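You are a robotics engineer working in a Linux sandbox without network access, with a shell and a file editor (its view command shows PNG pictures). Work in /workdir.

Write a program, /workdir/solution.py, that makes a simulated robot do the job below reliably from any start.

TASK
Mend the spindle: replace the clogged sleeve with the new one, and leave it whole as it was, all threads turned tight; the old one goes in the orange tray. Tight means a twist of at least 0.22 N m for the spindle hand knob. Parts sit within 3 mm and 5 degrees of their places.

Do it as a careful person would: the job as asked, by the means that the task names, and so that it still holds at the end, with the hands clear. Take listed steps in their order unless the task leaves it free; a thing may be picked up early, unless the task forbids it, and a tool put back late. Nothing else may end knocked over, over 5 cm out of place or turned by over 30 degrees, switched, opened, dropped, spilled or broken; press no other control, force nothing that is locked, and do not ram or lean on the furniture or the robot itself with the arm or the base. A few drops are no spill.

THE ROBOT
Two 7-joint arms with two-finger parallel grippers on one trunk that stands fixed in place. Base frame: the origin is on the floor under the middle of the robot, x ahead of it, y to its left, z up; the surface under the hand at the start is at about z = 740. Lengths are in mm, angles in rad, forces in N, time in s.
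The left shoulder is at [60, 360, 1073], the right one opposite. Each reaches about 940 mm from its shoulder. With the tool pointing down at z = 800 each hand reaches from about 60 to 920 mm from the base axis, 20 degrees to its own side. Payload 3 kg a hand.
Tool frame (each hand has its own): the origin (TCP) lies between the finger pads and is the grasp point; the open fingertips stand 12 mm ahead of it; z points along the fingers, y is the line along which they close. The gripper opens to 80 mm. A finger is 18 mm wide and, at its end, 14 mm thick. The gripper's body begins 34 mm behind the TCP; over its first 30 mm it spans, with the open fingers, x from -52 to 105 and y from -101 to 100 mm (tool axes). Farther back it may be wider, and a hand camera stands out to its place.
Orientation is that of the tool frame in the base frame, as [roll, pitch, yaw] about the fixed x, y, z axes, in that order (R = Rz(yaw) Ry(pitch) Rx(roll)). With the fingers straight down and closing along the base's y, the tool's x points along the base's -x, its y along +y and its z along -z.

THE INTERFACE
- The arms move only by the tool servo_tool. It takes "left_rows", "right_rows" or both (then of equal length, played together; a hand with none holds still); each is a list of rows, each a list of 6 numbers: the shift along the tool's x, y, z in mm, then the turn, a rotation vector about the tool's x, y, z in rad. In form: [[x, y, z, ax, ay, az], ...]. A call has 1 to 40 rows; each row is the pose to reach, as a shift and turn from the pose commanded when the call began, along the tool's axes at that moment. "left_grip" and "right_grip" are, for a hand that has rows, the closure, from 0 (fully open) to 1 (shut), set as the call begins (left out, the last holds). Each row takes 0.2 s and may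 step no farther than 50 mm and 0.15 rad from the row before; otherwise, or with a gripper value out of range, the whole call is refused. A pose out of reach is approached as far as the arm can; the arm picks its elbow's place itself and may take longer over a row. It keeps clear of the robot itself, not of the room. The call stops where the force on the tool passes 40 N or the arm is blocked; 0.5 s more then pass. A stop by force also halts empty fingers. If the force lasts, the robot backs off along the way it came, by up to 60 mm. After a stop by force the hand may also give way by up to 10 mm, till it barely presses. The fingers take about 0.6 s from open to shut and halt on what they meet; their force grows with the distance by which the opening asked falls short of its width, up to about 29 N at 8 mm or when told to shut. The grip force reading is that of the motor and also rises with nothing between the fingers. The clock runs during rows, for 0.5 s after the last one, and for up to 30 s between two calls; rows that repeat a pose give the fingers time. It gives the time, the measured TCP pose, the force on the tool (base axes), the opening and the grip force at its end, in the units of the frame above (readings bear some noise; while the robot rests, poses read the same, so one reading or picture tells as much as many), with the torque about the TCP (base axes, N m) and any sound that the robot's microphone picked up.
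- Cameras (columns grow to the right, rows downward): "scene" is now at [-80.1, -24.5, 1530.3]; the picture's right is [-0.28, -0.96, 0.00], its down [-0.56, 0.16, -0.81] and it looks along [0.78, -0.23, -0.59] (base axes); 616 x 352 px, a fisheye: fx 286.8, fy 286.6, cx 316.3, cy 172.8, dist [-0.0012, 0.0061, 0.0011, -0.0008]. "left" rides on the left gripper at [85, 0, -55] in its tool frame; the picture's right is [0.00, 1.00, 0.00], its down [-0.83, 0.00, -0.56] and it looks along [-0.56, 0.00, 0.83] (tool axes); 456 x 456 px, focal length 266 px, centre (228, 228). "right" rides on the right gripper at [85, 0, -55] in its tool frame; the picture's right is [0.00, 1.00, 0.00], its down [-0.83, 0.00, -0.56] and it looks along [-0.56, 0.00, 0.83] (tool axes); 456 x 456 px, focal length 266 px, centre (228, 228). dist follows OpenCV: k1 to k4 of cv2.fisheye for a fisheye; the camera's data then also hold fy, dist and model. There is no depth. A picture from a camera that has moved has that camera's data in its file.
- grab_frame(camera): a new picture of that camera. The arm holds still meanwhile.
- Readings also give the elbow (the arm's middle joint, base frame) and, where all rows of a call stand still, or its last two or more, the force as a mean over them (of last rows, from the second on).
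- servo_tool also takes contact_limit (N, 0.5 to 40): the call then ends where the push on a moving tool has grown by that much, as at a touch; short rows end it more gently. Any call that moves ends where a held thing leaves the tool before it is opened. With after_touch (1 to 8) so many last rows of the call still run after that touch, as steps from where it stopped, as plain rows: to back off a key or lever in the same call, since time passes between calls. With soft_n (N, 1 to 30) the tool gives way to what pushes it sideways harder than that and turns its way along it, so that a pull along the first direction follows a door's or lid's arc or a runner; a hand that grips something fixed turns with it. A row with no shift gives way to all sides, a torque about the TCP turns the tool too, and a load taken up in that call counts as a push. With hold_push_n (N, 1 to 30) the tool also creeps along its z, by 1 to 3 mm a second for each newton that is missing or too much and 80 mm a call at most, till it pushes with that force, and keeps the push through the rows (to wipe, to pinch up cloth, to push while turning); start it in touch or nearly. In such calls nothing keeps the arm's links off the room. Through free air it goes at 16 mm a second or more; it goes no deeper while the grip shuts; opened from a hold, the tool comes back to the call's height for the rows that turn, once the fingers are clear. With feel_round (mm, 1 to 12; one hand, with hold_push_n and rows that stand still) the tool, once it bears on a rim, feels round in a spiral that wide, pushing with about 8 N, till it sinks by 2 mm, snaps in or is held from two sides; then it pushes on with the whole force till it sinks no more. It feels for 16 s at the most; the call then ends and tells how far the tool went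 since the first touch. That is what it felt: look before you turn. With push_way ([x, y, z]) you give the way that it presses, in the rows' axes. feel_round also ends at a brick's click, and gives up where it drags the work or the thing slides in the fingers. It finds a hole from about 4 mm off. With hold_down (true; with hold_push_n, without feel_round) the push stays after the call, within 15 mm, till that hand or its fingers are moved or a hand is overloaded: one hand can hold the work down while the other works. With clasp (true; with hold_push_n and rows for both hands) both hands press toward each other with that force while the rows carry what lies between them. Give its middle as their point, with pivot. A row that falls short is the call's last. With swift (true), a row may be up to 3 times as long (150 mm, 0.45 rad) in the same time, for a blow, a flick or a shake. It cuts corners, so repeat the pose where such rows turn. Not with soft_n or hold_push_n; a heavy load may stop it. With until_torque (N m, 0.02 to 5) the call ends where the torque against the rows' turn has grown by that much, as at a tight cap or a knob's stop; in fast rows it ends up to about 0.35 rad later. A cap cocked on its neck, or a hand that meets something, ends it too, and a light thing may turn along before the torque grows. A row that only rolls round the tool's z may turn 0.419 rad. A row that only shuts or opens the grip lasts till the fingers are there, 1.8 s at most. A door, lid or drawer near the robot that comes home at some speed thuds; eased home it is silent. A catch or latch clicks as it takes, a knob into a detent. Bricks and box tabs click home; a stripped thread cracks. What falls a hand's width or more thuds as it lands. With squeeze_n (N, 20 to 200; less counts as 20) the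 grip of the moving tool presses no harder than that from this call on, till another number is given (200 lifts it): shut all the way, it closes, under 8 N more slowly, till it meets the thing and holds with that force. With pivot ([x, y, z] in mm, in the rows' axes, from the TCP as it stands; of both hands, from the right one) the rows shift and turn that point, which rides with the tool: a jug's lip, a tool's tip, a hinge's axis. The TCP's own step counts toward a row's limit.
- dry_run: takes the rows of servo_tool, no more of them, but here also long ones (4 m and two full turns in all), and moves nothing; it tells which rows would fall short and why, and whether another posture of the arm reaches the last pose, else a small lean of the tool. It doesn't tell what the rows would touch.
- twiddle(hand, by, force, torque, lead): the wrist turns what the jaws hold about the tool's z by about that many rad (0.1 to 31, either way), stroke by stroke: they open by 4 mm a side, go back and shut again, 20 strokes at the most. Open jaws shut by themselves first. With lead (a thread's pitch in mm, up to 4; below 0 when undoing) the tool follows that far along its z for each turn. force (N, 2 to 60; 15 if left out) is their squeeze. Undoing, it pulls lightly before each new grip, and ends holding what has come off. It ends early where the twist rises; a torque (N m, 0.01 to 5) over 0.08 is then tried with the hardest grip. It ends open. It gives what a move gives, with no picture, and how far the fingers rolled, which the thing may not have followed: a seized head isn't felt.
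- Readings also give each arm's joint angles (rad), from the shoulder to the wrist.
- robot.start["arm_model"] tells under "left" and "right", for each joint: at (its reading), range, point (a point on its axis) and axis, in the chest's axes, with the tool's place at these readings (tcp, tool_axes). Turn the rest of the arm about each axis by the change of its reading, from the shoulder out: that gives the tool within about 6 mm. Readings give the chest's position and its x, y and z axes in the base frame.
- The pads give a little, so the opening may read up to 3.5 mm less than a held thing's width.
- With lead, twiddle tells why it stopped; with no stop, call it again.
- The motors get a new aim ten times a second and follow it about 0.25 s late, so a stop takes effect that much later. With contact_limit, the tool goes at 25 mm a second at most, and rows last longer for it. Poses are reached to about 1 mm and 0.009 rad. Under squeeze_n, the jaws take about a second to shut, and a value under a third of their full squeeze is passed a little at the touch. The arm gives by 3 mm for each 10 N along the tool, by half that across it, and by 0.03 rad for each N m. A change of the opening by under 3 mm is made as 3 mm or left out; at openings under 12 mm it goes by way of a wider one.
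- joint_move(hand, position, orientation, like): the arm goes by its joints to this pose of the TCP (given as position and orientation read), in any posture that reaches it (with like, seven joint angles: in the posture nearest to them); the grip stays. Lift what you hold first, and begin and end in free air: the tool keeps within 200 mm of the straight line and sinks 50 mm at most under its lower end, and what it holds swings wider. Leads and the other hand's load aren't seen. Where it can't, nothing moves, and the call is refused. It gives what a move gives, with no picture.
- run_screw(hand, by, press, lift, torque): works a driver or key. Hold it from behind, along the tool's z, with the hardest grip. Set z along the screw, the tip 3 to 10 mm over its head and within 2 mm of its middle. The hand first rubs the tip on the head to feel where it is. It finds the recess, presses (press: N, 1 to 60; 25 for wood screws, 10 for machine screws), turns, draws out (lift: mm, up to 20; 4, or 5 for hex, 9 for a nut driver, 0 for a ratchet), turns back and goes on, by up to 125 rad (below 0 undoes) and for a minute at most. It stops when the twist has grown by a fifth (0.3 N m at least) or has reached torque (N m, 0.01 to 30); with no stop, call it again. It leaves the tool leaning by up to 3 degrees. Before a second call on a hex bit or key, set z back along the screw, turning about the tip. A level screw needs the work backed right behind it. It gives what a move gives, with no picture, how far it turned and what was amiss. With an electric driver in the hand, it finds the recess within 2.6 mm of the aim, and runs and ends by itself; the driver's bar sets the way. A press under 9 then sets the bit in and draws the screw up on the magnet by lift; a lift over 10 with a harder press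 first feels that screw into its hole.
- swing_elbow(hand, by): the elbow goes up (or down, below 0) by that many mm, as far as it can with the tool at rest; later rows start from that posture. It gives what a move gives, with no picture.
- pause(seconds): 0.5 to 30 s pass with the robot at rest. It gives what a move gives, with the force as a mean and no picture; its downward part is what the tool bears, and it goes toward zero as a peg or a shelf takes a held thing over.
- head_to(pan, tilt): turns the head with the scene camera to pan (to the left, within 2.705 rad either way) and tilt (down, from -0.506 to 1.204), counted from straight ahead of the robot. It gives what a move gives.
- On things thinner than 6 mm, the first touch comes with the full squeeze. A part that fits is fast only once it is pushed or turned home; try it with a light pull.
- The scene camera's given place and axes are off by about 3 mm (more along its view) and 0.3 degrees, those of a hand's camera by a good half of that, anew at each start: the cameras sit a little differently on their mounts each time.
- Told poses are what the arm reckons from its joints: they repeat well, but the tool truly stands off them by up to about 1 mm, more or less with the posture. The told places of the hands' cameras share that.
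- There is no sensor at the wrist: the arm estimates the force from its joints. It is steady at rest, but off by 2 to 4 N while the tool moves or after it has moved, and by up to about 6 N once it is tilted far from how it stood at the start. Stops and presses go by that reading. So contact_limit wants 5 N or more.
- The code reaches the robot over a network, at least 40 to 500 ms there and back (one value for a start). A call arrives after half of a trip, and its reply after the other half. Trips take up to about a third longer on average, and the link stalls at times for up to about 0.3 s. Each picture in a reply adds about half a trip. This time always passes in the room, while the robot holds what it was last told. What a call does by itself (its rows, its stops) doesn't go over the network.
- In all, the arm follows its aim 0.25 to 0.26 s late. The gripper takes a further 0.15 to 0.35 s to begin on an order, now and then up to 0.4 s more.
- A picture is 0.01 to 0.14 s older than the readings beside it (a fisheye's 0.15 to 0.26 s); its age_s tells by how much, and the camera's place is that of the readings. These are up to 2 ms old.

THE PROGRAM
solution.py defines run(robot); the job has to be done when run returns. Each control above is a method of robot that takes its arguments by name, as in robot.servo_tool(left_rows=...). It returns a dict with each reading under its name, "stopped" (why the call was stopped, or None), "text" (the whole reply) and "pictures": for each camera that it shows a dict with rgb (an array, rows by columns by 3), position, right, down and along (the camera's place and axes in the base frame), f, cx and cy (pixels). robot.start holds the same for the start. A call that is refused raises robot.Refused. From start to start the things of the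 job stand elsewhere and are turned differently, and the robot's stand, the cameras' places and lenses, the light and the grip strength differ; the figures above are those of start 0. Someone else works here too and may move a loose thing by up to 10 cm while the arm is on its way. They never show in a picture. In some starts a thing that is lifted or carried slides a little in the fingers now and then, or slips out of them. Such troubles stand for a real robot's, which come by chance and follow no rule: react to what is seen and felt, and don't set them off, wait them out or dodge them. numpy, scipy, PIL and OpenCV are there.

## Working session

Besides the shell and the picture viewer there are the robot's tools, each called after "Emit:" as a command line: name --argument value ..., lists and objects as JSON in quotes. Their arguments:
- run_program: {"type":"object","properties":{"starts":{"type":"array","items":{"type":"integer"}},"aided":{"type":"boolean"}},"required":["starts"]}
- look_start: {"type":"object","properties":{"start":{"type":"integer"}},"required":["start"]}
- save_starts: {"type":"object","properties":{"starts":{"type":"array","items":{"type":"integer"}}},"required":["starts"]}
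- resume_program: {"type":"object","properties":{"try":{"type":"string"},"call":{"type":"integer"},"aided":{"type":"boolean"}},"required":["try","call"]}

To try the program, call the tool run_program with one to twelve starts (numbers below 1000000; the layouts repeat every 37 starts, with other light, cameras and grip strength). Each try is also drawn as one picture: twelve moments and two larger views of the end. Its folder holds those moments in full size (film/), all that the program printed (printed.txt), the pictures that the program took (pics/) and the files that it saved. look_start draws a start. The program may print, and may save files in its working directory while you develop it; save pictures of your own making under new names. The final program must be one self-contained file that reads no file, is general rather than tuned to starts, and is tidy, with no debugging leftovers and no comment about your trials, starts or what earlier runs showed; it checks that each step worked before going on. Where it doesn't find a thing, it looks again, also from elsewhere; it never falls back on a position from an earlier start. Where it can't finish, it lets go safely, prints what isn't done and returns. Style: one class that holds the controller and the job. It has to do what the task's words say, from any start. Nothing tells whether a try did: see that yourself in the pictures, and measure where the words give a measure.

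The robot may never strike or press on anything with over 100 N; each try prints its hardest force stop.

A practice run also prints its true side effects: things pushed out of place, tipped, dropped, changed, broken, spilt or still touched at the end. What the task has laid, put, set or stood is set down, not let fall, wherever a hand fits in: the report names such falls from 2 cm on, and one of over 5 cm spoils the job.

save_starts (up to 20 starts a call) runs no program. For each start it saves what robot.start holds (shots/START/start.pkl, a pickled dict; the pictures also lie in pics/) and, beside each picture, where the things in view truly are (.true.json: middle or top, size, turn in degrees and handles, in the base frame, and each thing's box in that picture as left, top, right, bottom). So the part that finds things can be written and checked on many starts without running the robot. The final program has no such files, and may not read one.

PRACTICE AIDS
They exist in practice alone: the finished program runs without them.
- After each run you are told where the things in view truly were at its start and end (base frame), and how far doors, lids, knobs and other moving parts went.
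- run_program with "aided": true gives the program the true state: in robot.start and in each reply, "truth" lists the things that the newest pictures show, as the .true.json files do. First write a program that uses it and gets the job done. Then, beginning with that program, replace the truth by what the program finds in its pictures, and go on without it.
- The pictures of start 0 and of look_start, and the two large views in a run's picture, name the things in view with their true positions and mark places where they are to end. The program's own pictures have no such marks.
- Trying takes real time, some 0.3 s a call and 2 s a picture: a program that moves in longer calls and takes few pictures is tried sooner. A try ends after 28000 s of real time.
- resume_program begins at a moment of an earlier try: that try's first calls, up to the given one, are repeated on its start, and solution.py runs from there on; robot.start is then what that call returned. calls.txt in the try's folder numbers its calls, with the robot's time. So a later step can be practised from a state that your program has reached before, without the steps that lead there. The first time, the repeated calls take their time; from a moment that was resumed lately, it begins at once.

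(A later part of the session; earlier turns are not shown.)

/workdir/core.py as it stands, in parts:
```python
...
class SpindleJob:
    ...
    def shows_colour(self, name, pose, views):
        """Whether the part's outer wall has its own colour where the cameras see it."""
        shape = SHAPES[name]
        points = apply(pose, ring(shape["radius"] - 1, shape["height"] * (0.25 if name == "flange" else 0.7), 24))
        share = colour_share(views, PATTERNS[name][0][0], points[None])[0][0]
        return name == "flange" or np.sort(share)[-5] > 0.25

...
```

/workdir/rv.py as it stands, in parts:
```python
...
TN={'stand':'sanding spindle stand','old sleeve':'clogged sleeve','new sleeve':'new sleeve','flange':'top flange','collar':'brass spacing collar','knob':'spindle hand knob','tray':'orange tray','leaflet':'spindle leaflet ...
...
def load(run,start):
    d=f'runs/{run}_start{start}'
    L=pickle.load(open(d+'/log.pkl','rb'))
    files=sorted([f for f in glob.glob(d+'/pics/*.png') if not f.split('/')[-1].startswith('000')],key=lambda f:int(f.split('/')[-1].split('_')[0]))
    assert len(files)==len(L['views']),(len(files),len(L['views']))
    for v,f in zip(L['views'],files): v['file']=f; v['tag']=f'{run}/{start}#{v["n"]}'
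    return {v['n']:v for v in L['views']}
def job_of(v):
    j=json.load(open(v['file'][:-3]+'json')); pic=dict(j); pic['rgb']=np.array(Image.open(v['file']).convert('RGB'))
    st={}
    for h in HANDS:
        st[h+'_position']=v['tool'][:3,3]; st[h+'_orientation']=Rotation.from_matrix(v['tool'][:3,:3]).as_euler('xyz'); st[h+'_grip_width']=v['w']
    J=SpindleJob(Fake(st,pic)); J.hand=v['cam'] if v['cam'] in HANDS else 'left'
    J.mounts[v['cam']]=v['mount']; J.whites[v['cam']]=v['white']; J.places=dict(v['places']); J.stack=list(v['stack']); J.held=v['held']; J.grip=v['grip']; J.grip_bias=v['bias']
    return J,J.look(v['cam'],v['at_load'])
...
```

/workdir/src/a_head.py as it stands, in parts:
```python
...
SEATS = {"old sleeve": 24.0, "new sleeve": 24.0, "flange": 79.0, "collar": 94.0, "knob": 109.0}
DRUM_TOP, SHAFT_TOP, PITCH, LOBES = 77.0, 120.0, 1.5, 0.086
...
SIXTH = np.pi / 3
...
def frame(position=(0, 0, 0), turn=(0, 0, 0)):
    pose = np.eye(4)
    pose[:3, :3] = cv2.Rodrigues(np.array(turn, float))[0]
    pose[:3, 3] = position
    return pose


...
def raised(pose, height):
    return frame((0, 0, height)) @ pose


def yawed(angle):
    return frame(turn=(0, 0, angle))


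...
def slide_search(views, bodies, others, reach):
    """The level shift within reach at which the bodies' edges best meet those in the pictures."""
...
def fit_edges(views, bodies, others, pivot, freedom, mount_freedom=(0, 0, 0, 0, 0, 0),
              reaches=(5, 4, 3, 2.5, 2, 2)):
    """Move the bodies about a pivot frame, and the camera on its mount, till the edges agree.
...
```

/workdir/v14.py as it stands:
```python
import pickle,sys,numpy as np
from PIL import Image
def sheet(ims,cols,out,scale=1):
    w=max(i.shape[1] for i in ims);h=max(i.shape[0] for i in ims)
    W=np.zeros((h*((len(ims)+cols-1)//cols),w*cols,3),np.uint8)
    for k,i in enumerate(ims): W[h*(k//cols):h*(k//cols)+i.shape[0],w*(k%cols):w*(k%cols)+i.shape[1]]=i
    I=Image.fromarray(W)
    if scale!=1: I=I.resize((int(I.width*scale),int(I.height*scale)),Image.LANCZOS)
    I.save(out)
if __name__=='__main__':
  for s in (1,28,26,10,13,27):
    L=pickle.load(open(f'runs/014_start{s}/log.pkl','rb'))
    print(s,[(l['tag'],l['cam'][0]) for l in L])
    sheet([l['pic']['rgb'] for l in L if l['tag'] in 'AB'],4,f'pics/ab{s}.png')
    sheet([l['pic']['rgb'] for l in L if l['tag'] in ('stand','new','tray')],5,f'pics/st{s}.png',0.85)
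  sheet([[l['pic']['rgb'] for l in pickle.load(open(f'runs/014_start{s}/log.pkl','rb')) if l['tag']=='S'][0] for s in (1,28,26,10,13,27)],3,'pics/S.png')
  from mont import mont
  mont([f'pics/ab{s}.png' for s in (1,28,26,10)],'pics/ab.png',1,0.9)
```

View /workdir/pics/a.png

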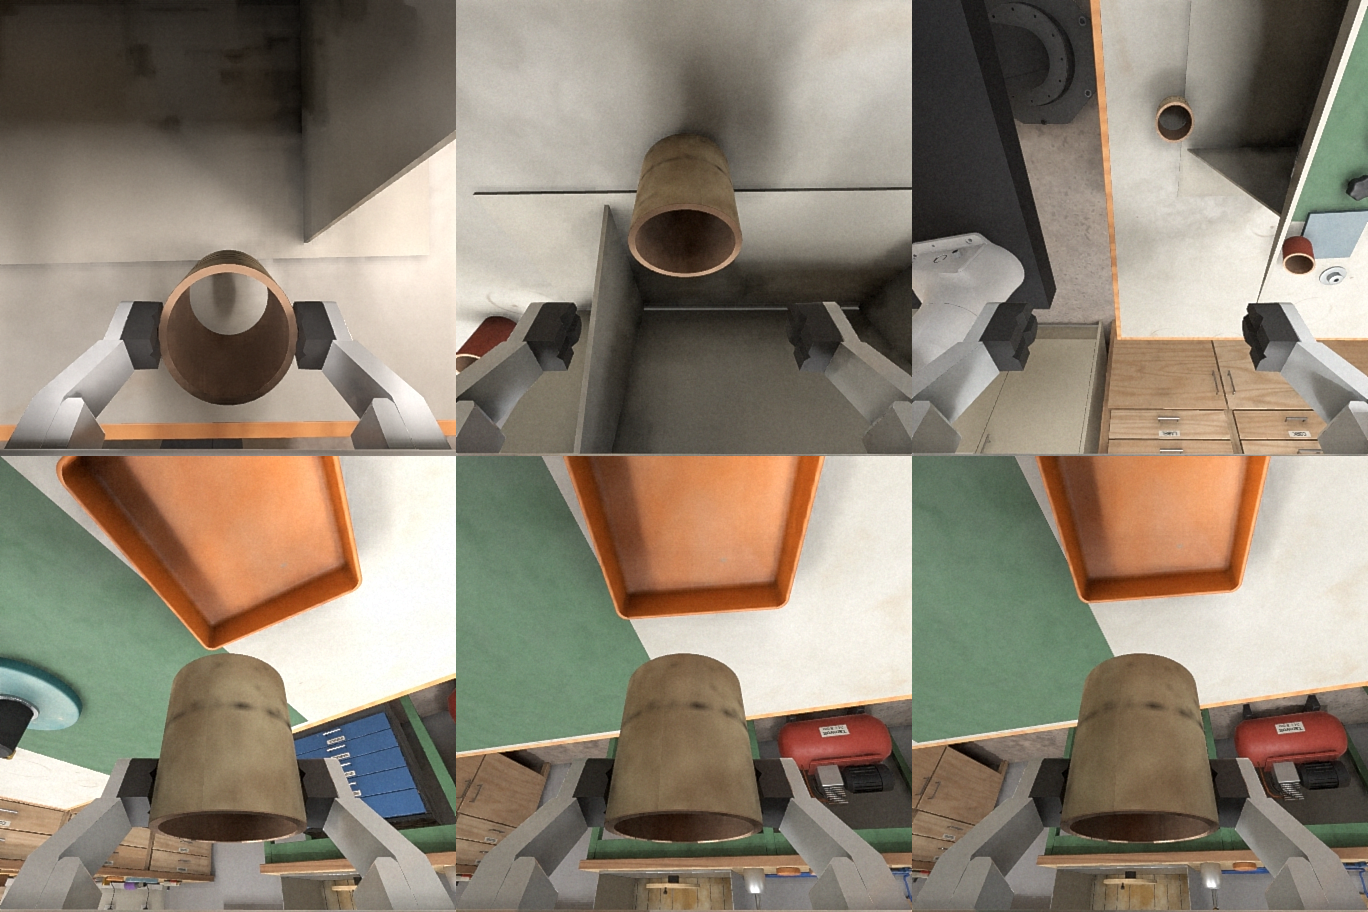

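```bash
cd /workdir && for s in 2 1 45 73 10 28; do awk '/> locate/{name=$3" "$4; best=0} /fit \[/{for(i=1;i<=NF;i++) if($i=="q" && $(i+1)>best) best=$(i+1)} /< locate/{printf "%s %s %s; ", name, best, $3}' runs/019_start$s/log.txt; echo; done; cat > t10.py <<'E'
from rv import *
# presence test: top part of the stack, true and false hypotheses
res={}
for s in (2,45,73,10,28,1):
    V=load('019',s); cnt={}
    for n,v in V.items():
        if v['held'] or v['cam']=='scene' or 'stand' not in v['places']: continue
        T=v['truth']; st=T.get(TN['stand'])
        if not st or np.hypot(*(v['tool'][:2,3]-st['centre'][:2]))>5 or v['tool'][2,3]<884 or v['tool'][2,2]>-0.99: continue
        on=[k for k in ('old sleeve','new sleeve','flange','collar','knob') if TN[k] in T and np.hypot(*(np.array(T[TN[k]]['centre'])-st['centre'])[:2])<3]
        key=tuple(on); cnt[key]=cnt.get(key,0)+1
        if cnt[key]>1: continue
        J,view=job_of(v); S=frame(J.places['stand'][:3,3])
        nxt={0:'new sleeve',1:'flange',2:'collar',3:'knob'}.get(len(on))
        for name,below,true in ([(on[-1],on[:-1],True)] if on else [])+([(nxt,on,False)] if nxt else []):
            O=[('stand',S)]+[(k,raised(S,SEATS[k])) for k in below]
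            starts=[raised(S,h)@yawed(a) for h in np.arange(SEATS[name],SHAFT_TOP+1 if 'sleeve' not in name else 80,2) for a in (np.arange(8)*SIXTH/8 if name=='knob' else [0])]
            sc=[slide_search([view],[(name,p)],O,0)[0] for p in starts]; p=starts[int(np.argmax(sc))]
            q,m,_=fit_edges([view],[(name,p)],O,p,(1,1,2,0,0,.3*(name=='knob')))
            res.setdefault((name,true),[]).append('%.2f/%.0f/%d'%(q,(m@p)[2,3]-740-SEATS[name],J.shows_colour(name,m@p,[view])))
for k in sorted(res): print(k,res[k])
E
python t10.py
```

```text
new sleeve 0.81 True; 
new sleeve 0.86 True; old sleeve 0.74 True; old sleeve 0.74 True; 
new sleeve 0.79 True; knob [810.8 0.84 True; knob [810.4 0.85 True; knob [810.41 0.21 False; knob [850. 0.83 True; knob [809.34 0.83 True; 
new sleeve 0.84 True; flange [489.51 0.64 True; flange [550.7 0.74 True; 
new sleeve 0.84 True; collar [465.77 0.16 False; collar [450. 0.62 True; flange [ 0.52 True; flange [ 0.58 True; collar [463.21 0.32 False; collar [475. 0 False; collar [445. 0.39 False; 
new sleeve 0.82 True; 
('collar', False) ['0.26/10/0', '0.28/10/0', '0.30/9/0', '0.29/10/0', '0.22/9/0', '0.21/9/0', '0.26/-1/0', '0.27/9/0', '0.27/-0/0']
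('collar', True) ['0.78/-0/1', '0.77/-0/1', '0.80/-0/1', '0.79/1/1', '0.67/1/1', '0.77/-0/1', '0.72/0/1', '0.76/0/1', '0.80/-0/1', '0.74/0/1']
('flange', True) ['0.85/0/1', '0.83/0/1', '0.81/0/1', '0.77/0/1', '0.78/0/1', '0.78/-1/1', '0.81/-0/1', '0.78/0/1', '0.80/0/1']
('knob', False) ['0.24/3/0', '0.26/7/0', '0.25/-1/0', '0.20/10/0', '0.16/6/0', '0.19/-0/0', '0.22/-1/0', '0.22/-0/0', '0.19/-1/0', '0.14/2/0']
('knob', True) ['0.77/4/1', '0.82/4/1', '0.34/4/1', '0.86/2/1', '0.71/7/1', '0.68/1/1', '0.80/1/1', '0.30/6/1']
```

```bash
cd /workdir && ls && wc -l src/*.py && cat src/a_head.py
```

```text
__pycache__
all.txt
arm.py
build.sh
core.py
data.py
dev.py
geo.py
lg.sh
lib_explore.py
mont.py
pics
runs
rv.py
shots
solution.py
src
start0
t1.py
t10.py
t2.py
t3.py
t4.py
t5.py
t6.py
t7.py
t8.py
t9.py
truth.py
v14.py
  548 src/a_head.py
  890 src/b_job.py
   63 src/c_debug.py
   28 src/x1.py
   16 src/x2.py
 1545 total
"""Replace the clogged sleeve of the sanding spindle.

Lengths are in mm and angles in rad. Poses are 4 x 4 matrices in the base frame; a part's
frame sits in the middle of its foot, with z along its axis.
"""
import cv2
import numpy as np
from numpy.linalg import inv as inverse
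from scipy.spatial.distance import cdist
from scipy.spatial.transform import Rotation

TABLE = 740.0
HANDS = {"left": 1, "right": -1}
DOWN = np.diag([-1.0, 1.0, -1.0, 1.0])

# Outlines (radius, height) of the round things, and each part's height on the spindle.
SLEEVE = [(22.3, 0), (25.3, 0), (25.3, 55), (22.3, 55)]
PROFILES = {
    "stand": [(0, 0), (70.8, 0), (70.8, 14.4), (26.5, 14.4), (26.5, 22.5), (21, 22.5), (21, 76),
              (20, 77), (4.7, 77), (4.7, 119), (3.9, 120), (0, 120)],
    "old sleeve": SLEEVE,
    "new sleeve": SLEEVE,
    "flange": [(5.5, 0), (26.7, 0), (26.7, 4), (13.9, 4), (13.9, 15.2), (5.5, 15.2)],
    "collar": [(5.5, 0), (10.8, 0), (10.8, 14.8), (5.5, 14.8)],
    "knob": [(0, 0), (9.7, 0), (9.7, 13.1), (19.3, 13.1), (19.9, 14.1), (19.9, 23.3), (19.3, 24.4),
             (18.1, 25.3), (0, 25.3)],
}
SEATS = {"old sleeve": 24.0, "new sleeve": 24.0, "flange": 79.0, "collar": 94.0, "knob": 109.0}
DRUM_TOP, SHAFT_TOP, PITCH, LOBES = 77.0, 120.0, 1.5, 0.086

# How each part is held: the TCP's height over its foot, the tool's lean, and the jaws' opening.
# The sleeve is held with the hand leaning so that the palm passes beside the shaft.
GRIPS = {"old sleeve": (58.0, 0.58, 49.5), "new sleeve": (56.0, 0.58, 49.5), "flange": (17.8, 0.0, 27.0),
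         "collar": (14.0, 0.0, 21.0), "knob": (22.5, 0.0, 36.8)}
SLEEVE_STOP = 83.0  # the TCP's lowest height over the table with a sleeve, the palm just off the shaft
SLEEVE_PINCH = 46.0  # the opening asked on a sleeve: a full grip would crush the card
ROLL_RANGE = 2.65
SIXTH = np.pi / 3

# Colours as ranges of log(red / green), log(green / blue) and brightness, after white balance.
COLOURS = {
    "teal": ((-0.30, -0.09), (-0.08, 0.04), (0.55, 2.0)),
    "print": ((-0.70, -0.24), (-0.10, 0.06), (0.10, 0.62)),
    "mat": ((-0.45, -0.09), (0.06, 0.30), (0.15, 0.95)),
    "red": ((0.45, 1.50), (-0.05, 0.30), (0.20, 0.95)),
    "orange": ((0.09, 0.70), (0.16, 1.20), (0.74, 2.0)),
    "dark": ((-0.09, 0.09), (-0.16, 0.04), (0.0, 0.56)),
    "white": ((-0.06, 0.08), (-0.06, 0.10), (0.62, 2.0)),
    "metal": ((-0.07, 0.05), (-0.16, -0.01), (0.45, 2.0)),
    "tan": ((0.03, 0.22), (0.12, 0.34), (0.25, 0.90)),
    "brass": ((0.00, 0.30), (0.36, 1.50), (0.20, 2.0)),
}
# Rounds of places (x, y to the hand's own side, yaw) from which the hands look over the table.
STATIONS = ([(600, 200, 0.0), (640, 200, np.pi)], [(700, 60, -1.3), (560, 430, 0.3), (520, 60, -2.6)])
GRID_STEP = 5.0
GRID = np.stack(np.meshgrid(np.arange(200, 1250, GRID_STEP), np.arange(-700, 700, GRID_STEP),
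                            indexing="ij"), -1)


# ---------------------------------------------------------------- geometry

def frame(position=(0, 0, 0), turn=(0, 0, 0)):
    pose = np.eye(4)
    pose[:3, :3] = cv2.Rodrigues(np.array(turn, float))[0]
    pose[:3, 3] = position
    return pose


def apply(pose, points):
    return np.asarray(points, float) @ pose[:3, :3].T + pose[:3, 3]


def as_row(pose):
    """Shift and rotation vector of a pose."""
    return np.r_[pose[:3, 3], Rotation.from_matrix(pose[:3, :3]).as_rotvec()]


def raised(pose, height):
    return frame((0, 0, height)) @ pose


def yawed(angle):
    return frame(turn=(0, 0, angle))


def lean_of(axis):
    """Rotation vector of the shortest turn from straight up to this direction."""
    side = np.hypot(axis[0], axis[1])
    if side < 1e-9:
        return np.array([0.0 if axis[2] > 0 else np.pi, 0.0, 0.0])
    return np.array([-axis[1], axis[0], 0.0]) / side * np.arctan2(side, axis[2])


def ring(radius, height, count=16):
    angle = np.arange(count) * 2 * np.pi / count
    return np.c_[radius * np.cos(angle), radius * np.sin(angle), np.full(count, float(height))]


def lattice(xs, ys, zs):
    return np.stack(np.meshgrid(xs, ys, zs, indexing="ij"), -1).reshape(-1, 3).astype(float)


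def on_leaflet(across, up):
    """Points of the leaflet's sloping face in its own frame."""
    across, up = np.broadcast_arrays(across, up)
    return np.stack([across, -96 + 0.4975 * up, 0.8675 * up], -1).reshape(-1, 3)


def build_shape(name):
    """Mesh, sharp rims and filled cross-section of a round thing."""
    corners = np.array(PROFILES[name], float)
    sides = np.roll(corners, -1, 0) - corners
    lengths = np.linalg.norm(sides, axis=1)
    bends = np.sum(sides * np.roll(sides, 1, 0), 1) / (lengths * np.roll(lengths, 1))
    outline, sharp = [], []
    for corner, side, length, bend in zip(corners, sides, lengths, bends):
        count = int(np.ceil(length / 4)) if side[1] else 1
        outline += [corner + side * i / count for i in range(count)]
        sharp += [bend < 0.75 and corner[0] > 0] + [False] * (count - 1)
    radius, height = np.array(outline).T[:, :, None]
    angle = np.arange(72) * np.pi / 36
    lobes = LOBES if name == "knob" else 0.0
    radius = radius * (1 - lobes * np.cos(6 * angle) * (radius > 15))
    mesh = np.dstack([radius * np.cos(angle), radius * np.sin(angle), height + 0 * angle])
    along = np.roll(mesh, -1, 0) - mesh
    around = np.roll(mesh, -1, 1) - mesh
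    section = np.zeros((500, 320), np.uint8)
    cv2.fillPoly(section, [np.round(corners * 4 + [0, 4]).astype(np.int32)], 1)
    return {"mesh": mesh, "sharp": np.array(sharp), "lobes": lobes, "along": along,
            "around": around + np.roll(around, 1, 1),
            "normals": np.cross(around + np.roll(around, -1, 0), along),
            "section": cv2.erode(section, np.ones((5, 5), np.uint8)) > 0,
            "radius": corners[:, 0].max(), "height": corners[:, 1].max()}


SHAPES = {name: build_shape(name) for name in PROFILES}


def middle_of(name, pose):
    return pose @ frame((0, 0, SHAPES[name]["height"] / 2))


def is_standing(pose):
    """Whether this is the pose of a part that stands upright on the table itself."""
    return pose[2, 2] > 0.99999 and abs(pose[2, 3] - TABLE) < 0.01


def is_inside(name, points):
    shape = SHAPES[name]
    radius = np.hypot(points[..., 0], points[..., 1])
    if shape["lobes"]:
        wave = np.cos(6 * np.arctan2(points[..., 1], points[..., 0]))
        radius = radius / (1 - shape["lobes"] * wave * (radius > 15))
    return shape["section"][np.clip(points[..., 2] * 4 + 4.5, 0, 499).astype(int),
                            np.clip(radius * 4 + 0.5, 0, 319).astype(int)]


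# ---------------------------------------------------------------- pictures

def project(view, points, camera=None):
    local = apply(inverse(view["pose"] if camera is None else camera), points)
    sideways, depth = local[..., :2], np.maximum(local[..., 2:], 1.0)
    if view["dist"] is None:
        return view["centre"] + view["focal"] * sideways / depth
    radius = np.linalg.norm(sideways, axis=-1, keepdims=True) + 1e-9
    angle = np.arctan2(radius, depth)
    angle = angle * np.polyval([*view["dist"][::-1], 1], angle ** 2)
    return view["centre"] + view["focal"] * sideways * angle / radius


def sample(image, pixels):
    """Values of an image at an (n, m, 2) array of pixels; zero beyond its borders."""
    return cv2.remap(image, pixels.astype(np.float32), None, cv2.INTER_LINEAR)


def white_of(rgb):
    pixels = rgb.reshape(-1, 3)[::5].astype(float)
    pale = pixels[(pixels.min(1) > 0.72 * pixels.max(1)) & (pixels.max(1) > 110)]
    unclipped = pale[pale.max(1) < 252]
    if len(unclipped) < 100:
        return np.array([225.0, 218.0, 203.0])
    unclipped = unclipped[unclipped.sum(1) >= np.median(unclipped.sum(1))]
    tint = np.median(unclipped / unclipped.mean(1, keepdims=True), 0)
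    return tint * np.percentile(pale.mean(1), 70)


def make_view(picture, white):
    pose = frame(picture["position"])
    axes = np.array([picture["right"], picture["down"], picture["along"]], float).T
    pose[:3, :3] = Rotation.from_matrix(axes).as_matrix()
    image = cv2.GaussianBlur(picture["rgb"].astype(np.float32), (0, 0), 0.7)
    even = (image + 6) / (white + 6)
    even[(np.median(image, 2) > 245) & (image.min(2) > 205)] = 1.1
    chroma = [np.log(even[..., 0] / even[..., 1]), np.log(even[..., 1] / even[..., 2]), even.max(2)]
    return {"pose": pose, "image": image, "chroma": chroma, "dist": picture.get("dist"),
            "centre": np.array([picture["cx"], picture["cy"]]) - 0.5,
            "focal": np.array([picture["f"], picture.get("fy", picture["f"])]),
            "open": np.ones(image.shape[:2], np.float32), "maps": {}}


def blank_out(view, points):
    """Mark what these points span in the picture as not to be trusted."""
    hull = cv2.convexHull(np.clip(project(view, points), -2000, 2000).astype(np.int32))
    cv2.fillConvexPoly(view["open"], hull, 0.0)
    cv2.polylines(view["open"], [hull], True, 0.0, 4)


def colour_map(view, colour):
    if colour not in view["maps"]:
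        inside = [np.clip(0.5 + np.minimum(value - low, high - value) / 0.04, 0, 1)
                  for value, (low, high) in zip(view["chroma"], COLOURS[colour])]
        view["maps"][colour] = np.min(inside, 0).astype(np.float32)
    return view["maps"][colour] * view["open"]


def colour_share(views, colour, points):
    """For an (n, m, 3) array of points: the share of the views that show the colour there."""
    hits = seen = 0.0
    for view in views:
        pixels = project(view, points)
        hits = hits + sample(colour_map(view, colour), pixels)
        seen = seen + sample(view["open"], pixels)
    return hits / (seen + 0.2 * (len(views) > 1) + 1e-3), seen


def match_pattern(views, pattern, yaws=(0.0,), allowed=True, count=1):
    """Best places on the table for a pattern of (colour, weight, points), as (score, pose)."""
    layers = {}
    for colour, _, points in pattern:
        for height in np.unique(np.round(points[:, 2] / 10) * 10):
            level = np.dstack([GRID, np.full(GRID.shape[:2], TABLE + height)])
            layers[colour, height] = np.pad(colour_share(views, colour, level)[0], 60)
    rows, columns = GRID.shape[:2]
    scores = np.zeros((len(yaws), rows, columns), np.float32)
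    for score, yaw in zip(scores, yaws):
        for colour, weight, points in pattern:
            cells = np.round(apply(yawed(yaw), points)[:, :2] / GRID_STEP).astype(int) + 60
            for (i, j), height in zip(cells, np.round(points[:, 2] / 10) * 10):
                score += weight / len(points) * layers[colour, height][i:i + rows, j:j + columns]
    best = np.where(allowed, cv2.GaussianBlur(scores.max(0), (0, 0), 0.8), -1)
    found = []
    for _ in range(count):
        i, j = np.unravel_index(best.argmax(), best.shape)
        found.append((best[i, j], frame((*GRID[i, j], TABLE), (0, 0, yaws[scores[:, i, j].argmax()]))))
        best[np.linalg.norm(GRID - GRID[i, j], axis=-1) < 30] = -1
    return found


def visible_edges(view, bodies, others=()):
    """Points on the edges that the bodies show to the camera, and their normals in the picture."""
    eye = view["pose"][:3, 3]
    points, tangents = [], []
    for name, pose in bodies:
        shape = SHAPES[name]
        mesh = shape["mesh"]
        front = np.sum(shape["normals"] * (apply(inverse(pose), eye) - mesh), -1) > 0
        below = np.roll(front, 1, 0)
        rims = ((front != below) | (shape["sharp"][:, None] & front)) & (np.hypot(*mesh.T[:2]).T > 1)
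        rims[np.hypot(*mesh[:, 0, :2].T) < 12, 1::2] = False
        flanks = front != np.roll(front, 1, 1)
        points.append(apply(pose, np.r_[mesh[rims], (mesh + shape["along"] / 2)[flanks]]))
        tangents.append(np.r_[shape["around"][rims], shape["along"][flanks]] @ pose[:3, :3].T)
    points, tangents = np.concatenate(points), np.concatenate(tangents)
    sight = (eye - points) / np.linalg.norm(eye - points, axis=1, keepdims=True)
    rays = points[:, None] + sight[:, None] * np.arange(1.5, 130, 2.5)[:, None]
    pixels = project(view, points)
    shown = sample(view["open"], pixels[None])[0] > 0.99
    for name, pose in [*bodies, *others]:
        shown &= ~is_inside(name, apply(inverse(pose), rays)).any(1)
    way = project(view, points + 0.01 * tangents) - pixels
    way /= np.linalg.norm(way, axis=1, keepdims=True) + 1e-12
    return points[shown], (way[:, ::-1] * [1, -1])[shown]


def nearest_edges(view, pixels, normals, reach):
    """Distance along each normal to the likeliest edge in the picture, and that edge's strength."""
    steps = np.arange(-reach - 1.5, reach + 1.6, 0.5)
    lines = pixels[:, None] + steps[:, None] * normals[:, None]
    beside = (normals[:, ::-1] * [1, -1])[:, None]
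    values = sum(sample(view["image"], lines + beside * shift) for shift in (-1, 0, 1)) / 3
    slope = np.linalg.norm(values[:, 2:] - values[:, :-2], axis=-1)
    before, middle, after = slope[:, :-2], slope[:, 1:-1], slope[:, 2:]
    steps = steps[2:-2]
    strength = middle ** 2 / (middle ** 2 + 64) * ((middle >= before) & (middle > after))
    pick = np.arange(len(pixels)), np.argmax(strength * np.exp(-(steps / reach) ** 2), 1)
    curve = np.minimum(before[pick] - 2 * middle[pick] + after[pick], -1e-6)
    return steps[pick[1]] + np.clip((before[pick] - after[pick]) / (4 * curve), -0.3, 0.3), strength[pick]


def slope_maps(view):
    """Edge strength across each of eight directions, blurred, stacked in one array."""
    if "slopes" not in view["maps"]:
        smooth = cv2.GaussianBlur(view["image"], (0, 0), 0.9)
        across, down = np.gradient(smooth, axis=(1, 0))
        slopes = np.array([np.sum((np.cos(a) * across + np.sin(a) * down) ** 2, -1)
                           for a in np.arange(8) * np.pi / 8])
        slopes = np.maximum(slopes - np.roll(slopes, 4, 0), 0)
        view["maps"]["slopes"] = np.array([cv2.GaussianBlur(s / (s + 50), (0, 0), 1.0) for s in slopes])
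    return view["maps"]["slopes"] * view["open"]


def slide_search(views, bodies, others, reach):
    """The level shift within reach at which the bodies' edges best meet those in the pictures."""
    steps = np.linspace(-reach, reach, 2 * int(np.ceil(reach / 1.2)) + 1)
    shifts = lattice(steps, steps, [0])
    total, count = np.zeros(len(shifts)), 20
    for view in views:
        points, normals = visible_edges(view, bodies, others)
        points, normals = points[::2], normals[::2]
        slopes = slope_maps(view)
        bins = np.round(np.arctan2(normals[:, 1], normals[:, 0]) * 8 / np.pi).astype(int) % 8
        pixels = np.round(project(view, points + shifts[:, None])).astype(int)
        pixels = np.clip(pixels, 0, np.array(slopes.shape[:0:-1]) - 1)
        total += slopes[bins, pixels[..., 1], pixels[..., 0]].sum(1)
        count += len(points)
    return total.max() / count, frame(shifts[total.argmax()])


def fit_edges(views, bodies, others, pivot, freedom, mount_freedom=(0, 0, 0, 0, 0, 0),
              reaches=(5, 4, 3, 2.5, 2, 2)):
    """Move the bodies about a pivot frame, and the camera on its mount, till the edges agree.

    The freedoms give how far each of the six coordinates may be expected to be off.
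    Returns the share of edges that agree, the bodies' motion and the mount's correction.
    """
    scale = np.r_[freedom, mount_freedom].astype(float)
    free = np.flatnonzero(scale)
    state = np.zeros(12)

    def changes(values):
        values = values * scale
        return pivot @ frame(values[:3], values[3:6]) @ inverse(pivot), frame(values[6:9], values[9:])

    for reach in reaches:
        motion, mount = changes(state)
        nudges = [changes(state + 1e-3 * np.eye(12)[k]) for k in free]
        slopes, gaps, strengths = [np.zeros((0, len(free)))], [[]], [[]]
        for told in views:
            view = {**told, "pose": told["pose"] @ mount}
            points, normals = visible_edges(view, [(n, motion @ p) for n, p in bodies], others)
            if len(points):
                pixels = project(view, points)
                gap, strength = nearest_edges(view, pixels, normals, reach)
                rest = apply(inverse(motion), points)
                moved = np.array([project(view, apply(m, rest), told["pose"] @ c) for m, c in nudges])
                slopes.append(np.sum((moved - pixels) * normals, -1).T / 1e-3)
                gaps.append(gap)
                strengths.append(strength)
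        slopes, gaps, strengths = map(np.concatenate, (slopes, gaps, strengths))
        step = np.zeros(len(free))
        for width in (reach / 2, reach / 3, reach / 4):
            weights = 0.3 * strengths / (1 + ((gaps - slopes @ step) / width) ** 2)
            step = np.linalg.solve(slopes.T * weights @ slopes + np.eye(len(free)),
                                   slopes.T * weights @ gaps - state[free])
        state[free] += step
    agreed = np.sum(strengths * np.exp(-((gaps - slopes @ step) / 1.2) ** 2)) / (len(gaps) + 10)
    return (agreed, *changes(state))


# ---------------------------------------------------------------- patterns for the wide search

def tray_pattern():
    floor = lattice(np.linspace(-45, 45, 4), np.linspace(-55, 55, 4), [4])
    rim, beyond = (np.r_[lattice([-65 - out, 65 + out], np.linspace(-60, 60, 5), [height]),
                         lattice(np.linspace(-50, 50, 5), [-75 - out, 75 + out], [height])]
                   for out, height in ((-7, 30), (12, 30)))
    return [("orange", 0.4, floor), ("orange", 0.6, rim), ("orange", -0.6, beyond)]


def leaflet_pattern():
    discs = [(125, 67, 40, 40), (-25, 46, 40, 17), (-152, 175, 34, 16)]
    circle = ring(1, 0, 12)
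    inside, outside = (np.concatenate([on_leaflet(u + (a + out) * circle[:, 0], v + (b + out) * circle[:, 1])
                                       for u, v, a, b in discs]) for out in (0, 22))
    return [("print", 1.0, inside), ("print", -1.0, outside)]


def blob_pattern(colour, radius, height):
    return [(colour, 1.0, np.r_[ring(radius / 2, height, 4), ring(radius, height, 8)]),
            (colour, -1.0, ring(1.5 * radius + 18, height))]


PATTERNS = {
    "stand": [("teal", 0.8, np.r_[ring(62, 18), ring(45, 18)]), ("teal", -0.8, ring(88, 18)),
              ("dark", 0.1, ring(6, 130, 4))],
    "tray": tray_pattern(),
    "leaflet": leaflet_pattern(),
    "new sleeve": blob_pattern("red", 24, 30),
    "old sleeve": blob_pattern("tan", 24, 30),
    "flange": blob_pattern("metal", 20, 10),
    "collar": blob_pattern("brass", 7, 10),
    "knob": blob_pattern("dark", 13, 20),
}


def resting_poses(name):
    """The ways in which a part can come to rest, with its middle over the origin."""
    radius, height = SHAPES[name]["radius"], SHAPES[name]["height"]

    def rest(level, tilt, bearing=0.0, spin=0.0):
        return frame((0, 0, level), (0, 0, bearing)) @ frame(turn=(0, tilt, 0)) @ frame(
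            (0, 0, -height / 2), (0, 0, spin))

    spins = np.arange(4) * SIXTH / 4 if name == "knob" else [0.0]
    poses = [rest(height / 2 + floor, 0, 0, spin) for floor in (0, 12) for spin in spins]
    if name in ("knob", "flange"):
        poses += [rest(height / 2 + floor, np.pi, 0, spin) for floor in (0, 12) for spin in spins]
    if name == "knob":
        poses += [rest(17, 1.0, bearing) for bearing in np.arange(12) * np.pi / 6]
    elif name != "flange":
        poses += [rest(radius, np.pi / 2, bearing) for bearing in np.arange(12) * np.pi / 12]
    if name != "knob":
        poses += [rest(height / 2 + 7, 0.31, bearing) for bearing in np.arange(8) * np.pi / 4]
    return poses


# ---------------------------------------------------------------- room for the arm

def build_clouds():
    """Points on the surface of each thing, in its own frame."""
    clouds = {name: shape["mesh"][::2, ::6].reshape(-1, 3) for name, shape in SHAPES.items()}
    clouds["stand"] = np.r_[ring(72, 16, 32), ring(50, 16), ring(27, 24), ring(22, 50, 8),
                            ring(22, DRUM_TOP, 12), ring(5, 100, 4), ring(5, SHAFT_TOP, 4)]
    clouds["tray"] = np.r_[lattice([-65, 65], np.linspace(-75, 75, 13), [35]),
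                           lattice(np.linspace(-65, 65, 11), [-75, 75], [35])]
    clouds["leaflet"] = on_leaflet(np.linspace(-212, 212, 25)[:, None], np.linspace(0, 308, 18))
    clouds["parked hand"] = lattice([-55, 25, 105], np.linspace(-100, 100, 5), [-200, -120, -40, 10])
    return clouds


CLOUDS = build_clouds()


def shoulder(hand):
    return np.array([60.0, 360.0 * HANDS[hand], 1073.0])


def parking_pose(hand):
    return frame((400, 540 * HANDS[hand], 1130)) @ DOWN


def middle_yaw(hand, position):
    """The tool's yaw at which the wrist is in the middle of its range."""
    way = position - shoulder(hand)
    return np.arctan2(way[1], way[0]) - HANDS[hand] * np.pi / 4


def split_pose(hand, tool):
    """Position, lean from upright and yaw of the tool, the yaw within the wrist's range."""
    lean = lean_of(-tool[:3, 2])
    level = frame(turn=-lean) @ tool @ DOWN
    middle = middle_yaw(hand, tool[:3, 3])
    yaw = middle + (np.arctan2(level[1, 0], level[0, 0]) - middle + np.pi) % (2 * np.pi) - np.pi
    return np.r_[tool[:3, 3], lean[:2], yaw]


def path_between(hand, start, goal, step):
    first, last = split_pose(hand, start), split_pose(hand, goal)
    change = last - first
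    count = max(np.linalg.norm(change[:3]) / step, np.linalg.norm(change[3:] * [1.5, 1.5, 1]) / 0.135)
    return [frame(v[:3], (*v[3:5], 0)) @ yawed(v[5]) @ DOWN
            for v in np.linspace(first, last, int(count) + 2)[1:]]


def arm_spheres(hand, tool):
    """Centres and radii of spheres round the forearm, elbow up, and the reach left over."""
    upper, lower = 326.6, 392.8
    root, axis = shoulder(hand), tool[:3, 2]
    head = tool[:3, 3] - 207 * axis
    inward = root - head - axis * ((root - head) @ axis)
    wrist = head + 88 * inward / np.linalg.norm(inward)
    span = np.linalg.norm(wrist - root)
    ahead = (wrist - root) / span
    up = np.array([0, 0, 1.0]) - ahead * ahead[2]
    up /= np.linalg.norm(up)
    foot = min((upper ** 2 - lower ** 2 + span ** 2) / (2 * span), upper)
    elbow = root + ahead * foot + up * np.sqrt(upper ** 2 - foot ** 2)
    back = (elbow - wrist) / np.linalg.norm(elbow - wrist)
    over = up - back * (up @ back)
    forearm = (384 * back + 82.5 * over / np.linalg.norm(over)) / lower
    aside = 70 * np.array([ahead[1], -ahead[0], 0.0])
    near = wrist + np.arange(0, 201, 40)[:, None] * forearm
    centres = np.r_[near + aside, near - aside, wrist + np.arange(0, 385, 48)[:, None] * forearm,
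                    head + np.array([-50, 0, 50, 100])[:, None] * axis, [elbow]]
    return centres, np.r_[np.full(12, 50.0), np.full(13, 56.0), 65.0], upper + lower - span


def hand_boxes(opening):
    """Lower and upper corners, in the tool frame, of the body, the camera and the two fingers."""
    jaw = opening / 2
    return np.array([[(-36, -101, -60), (36, 101, -34)], [(-52, -101, -110), (52, 101, -55)],
                     [(0, -45, -110), (107, 45, -38)],
                     [(-10, jaw, -12), (10, jaw + 15, 12)], [(-10, -jaw - 15, -12), (10, -jaw, 12)],
                     [(-13, jaw, -34), (13, jaw + 30, -12)], [(-13, -jaw - 30, -34), (13, -jaw, -12)]])


def clears_table(tool, opening):
    lows = tool[2, 3] + np.min(hand_boxes(opening) * tool[2, :3], 1).sum(1) - TABLE
    return lows.min() > 0.8 and lows[:3].min() > 5


def clearance(hand, tool, cloud, opening, load=None):
    """The least gap between the cloud and the arm, hand or load, and the reach left over."""
    centres, radii, slack = arm_spheres(hand, tool)
    gap = np.min(cdist(centres, cloud).min(1) - radii)
    local = apply(inverse(tool), cloud)
    local = local[np.linalg.norm(local, axis=1) < 260]
    boxes = hand_boxes(opening)
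    if len(local):
        beyond = np.maximum(boxes[:, :1] - local, local - boxes[:, 1:])
        gap = min(gap, np.min(np.linalg.norm(np.maximum(beyond, 0), axis=-1) + np.minimum(beyond.max(-1), 0)))
        if load:
            shape, inside = SHAPES[load[0]], apply(inverse(load[1]), local)
            beyond = np.c_[np.hypot(inside[:, 0], inside[:, 1]) - shape["radius"],
                           np.abs(inside[:, 2] - shape["height"] / 2) - shape["height"] / 2]
            gap = min(gap, np.min(np.linalg.norm(np.maximum(beyond, 0), axis=1) + np.minimum(beyond.max(1), 0)))
    if not clears_table(tool, opening):
        gap = min(gap, -10.0)
    return min(gap, np.min(centres[:, 2] - radii) - TABLE), slack


def merit(hand, tool, cloud, opening, load=None):
    """How well a pose suits the arm, up to about 60; below zero it will not do."""
    gap, slack = clearance(hand, tool, cloud, opening, load)
    parts = split_pose(hand, tool)
    twist, lean = abs(parts[5] - middle_yaw(hand, parts[:3])), np.hypot(*parts[3:5])
    if gap < 3 or slack < 1 or twist > ROLL_RANGE - 0.6 * lean:
        return min(gap, slack, 0) - 10
    return max(1.0, min(gap, 45) + 2.5 * np.sqrt(min(slack, 60)) - 1.5 * twist - 4 * lean)


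def within_reach(hand, tool):
    """This pose, drawn level toward the shoulder as far as the reach demands."""
    inward = (shoulder(hand) - tool[:3, 3]) * [1, 1, 0]
    while arm_spheres(hand, tool)[2] < 2 and np.linalg.norm(inward) > 300:
        tool = frame(5 * inward / np.linalg.norm(inward)) @ tool
        inward = (shoulder(hand) - tool[:3, 3]) * [1, 1, 0]
    return tool


def wide_for(name):
    """The jaws' opening with which a part is approached and left."""
    return GRIPS[name][2] + 24


def tool_on_part(height, lean, spin):
    """Pose of the tool in a part's frame; at spin 0 the jaws close along the part's x."""
    return frame((0, 0, height), (0, 0, spin + np.pi / 2)) @ frame(turn=(0, lean, 0)) @ DOWN
```

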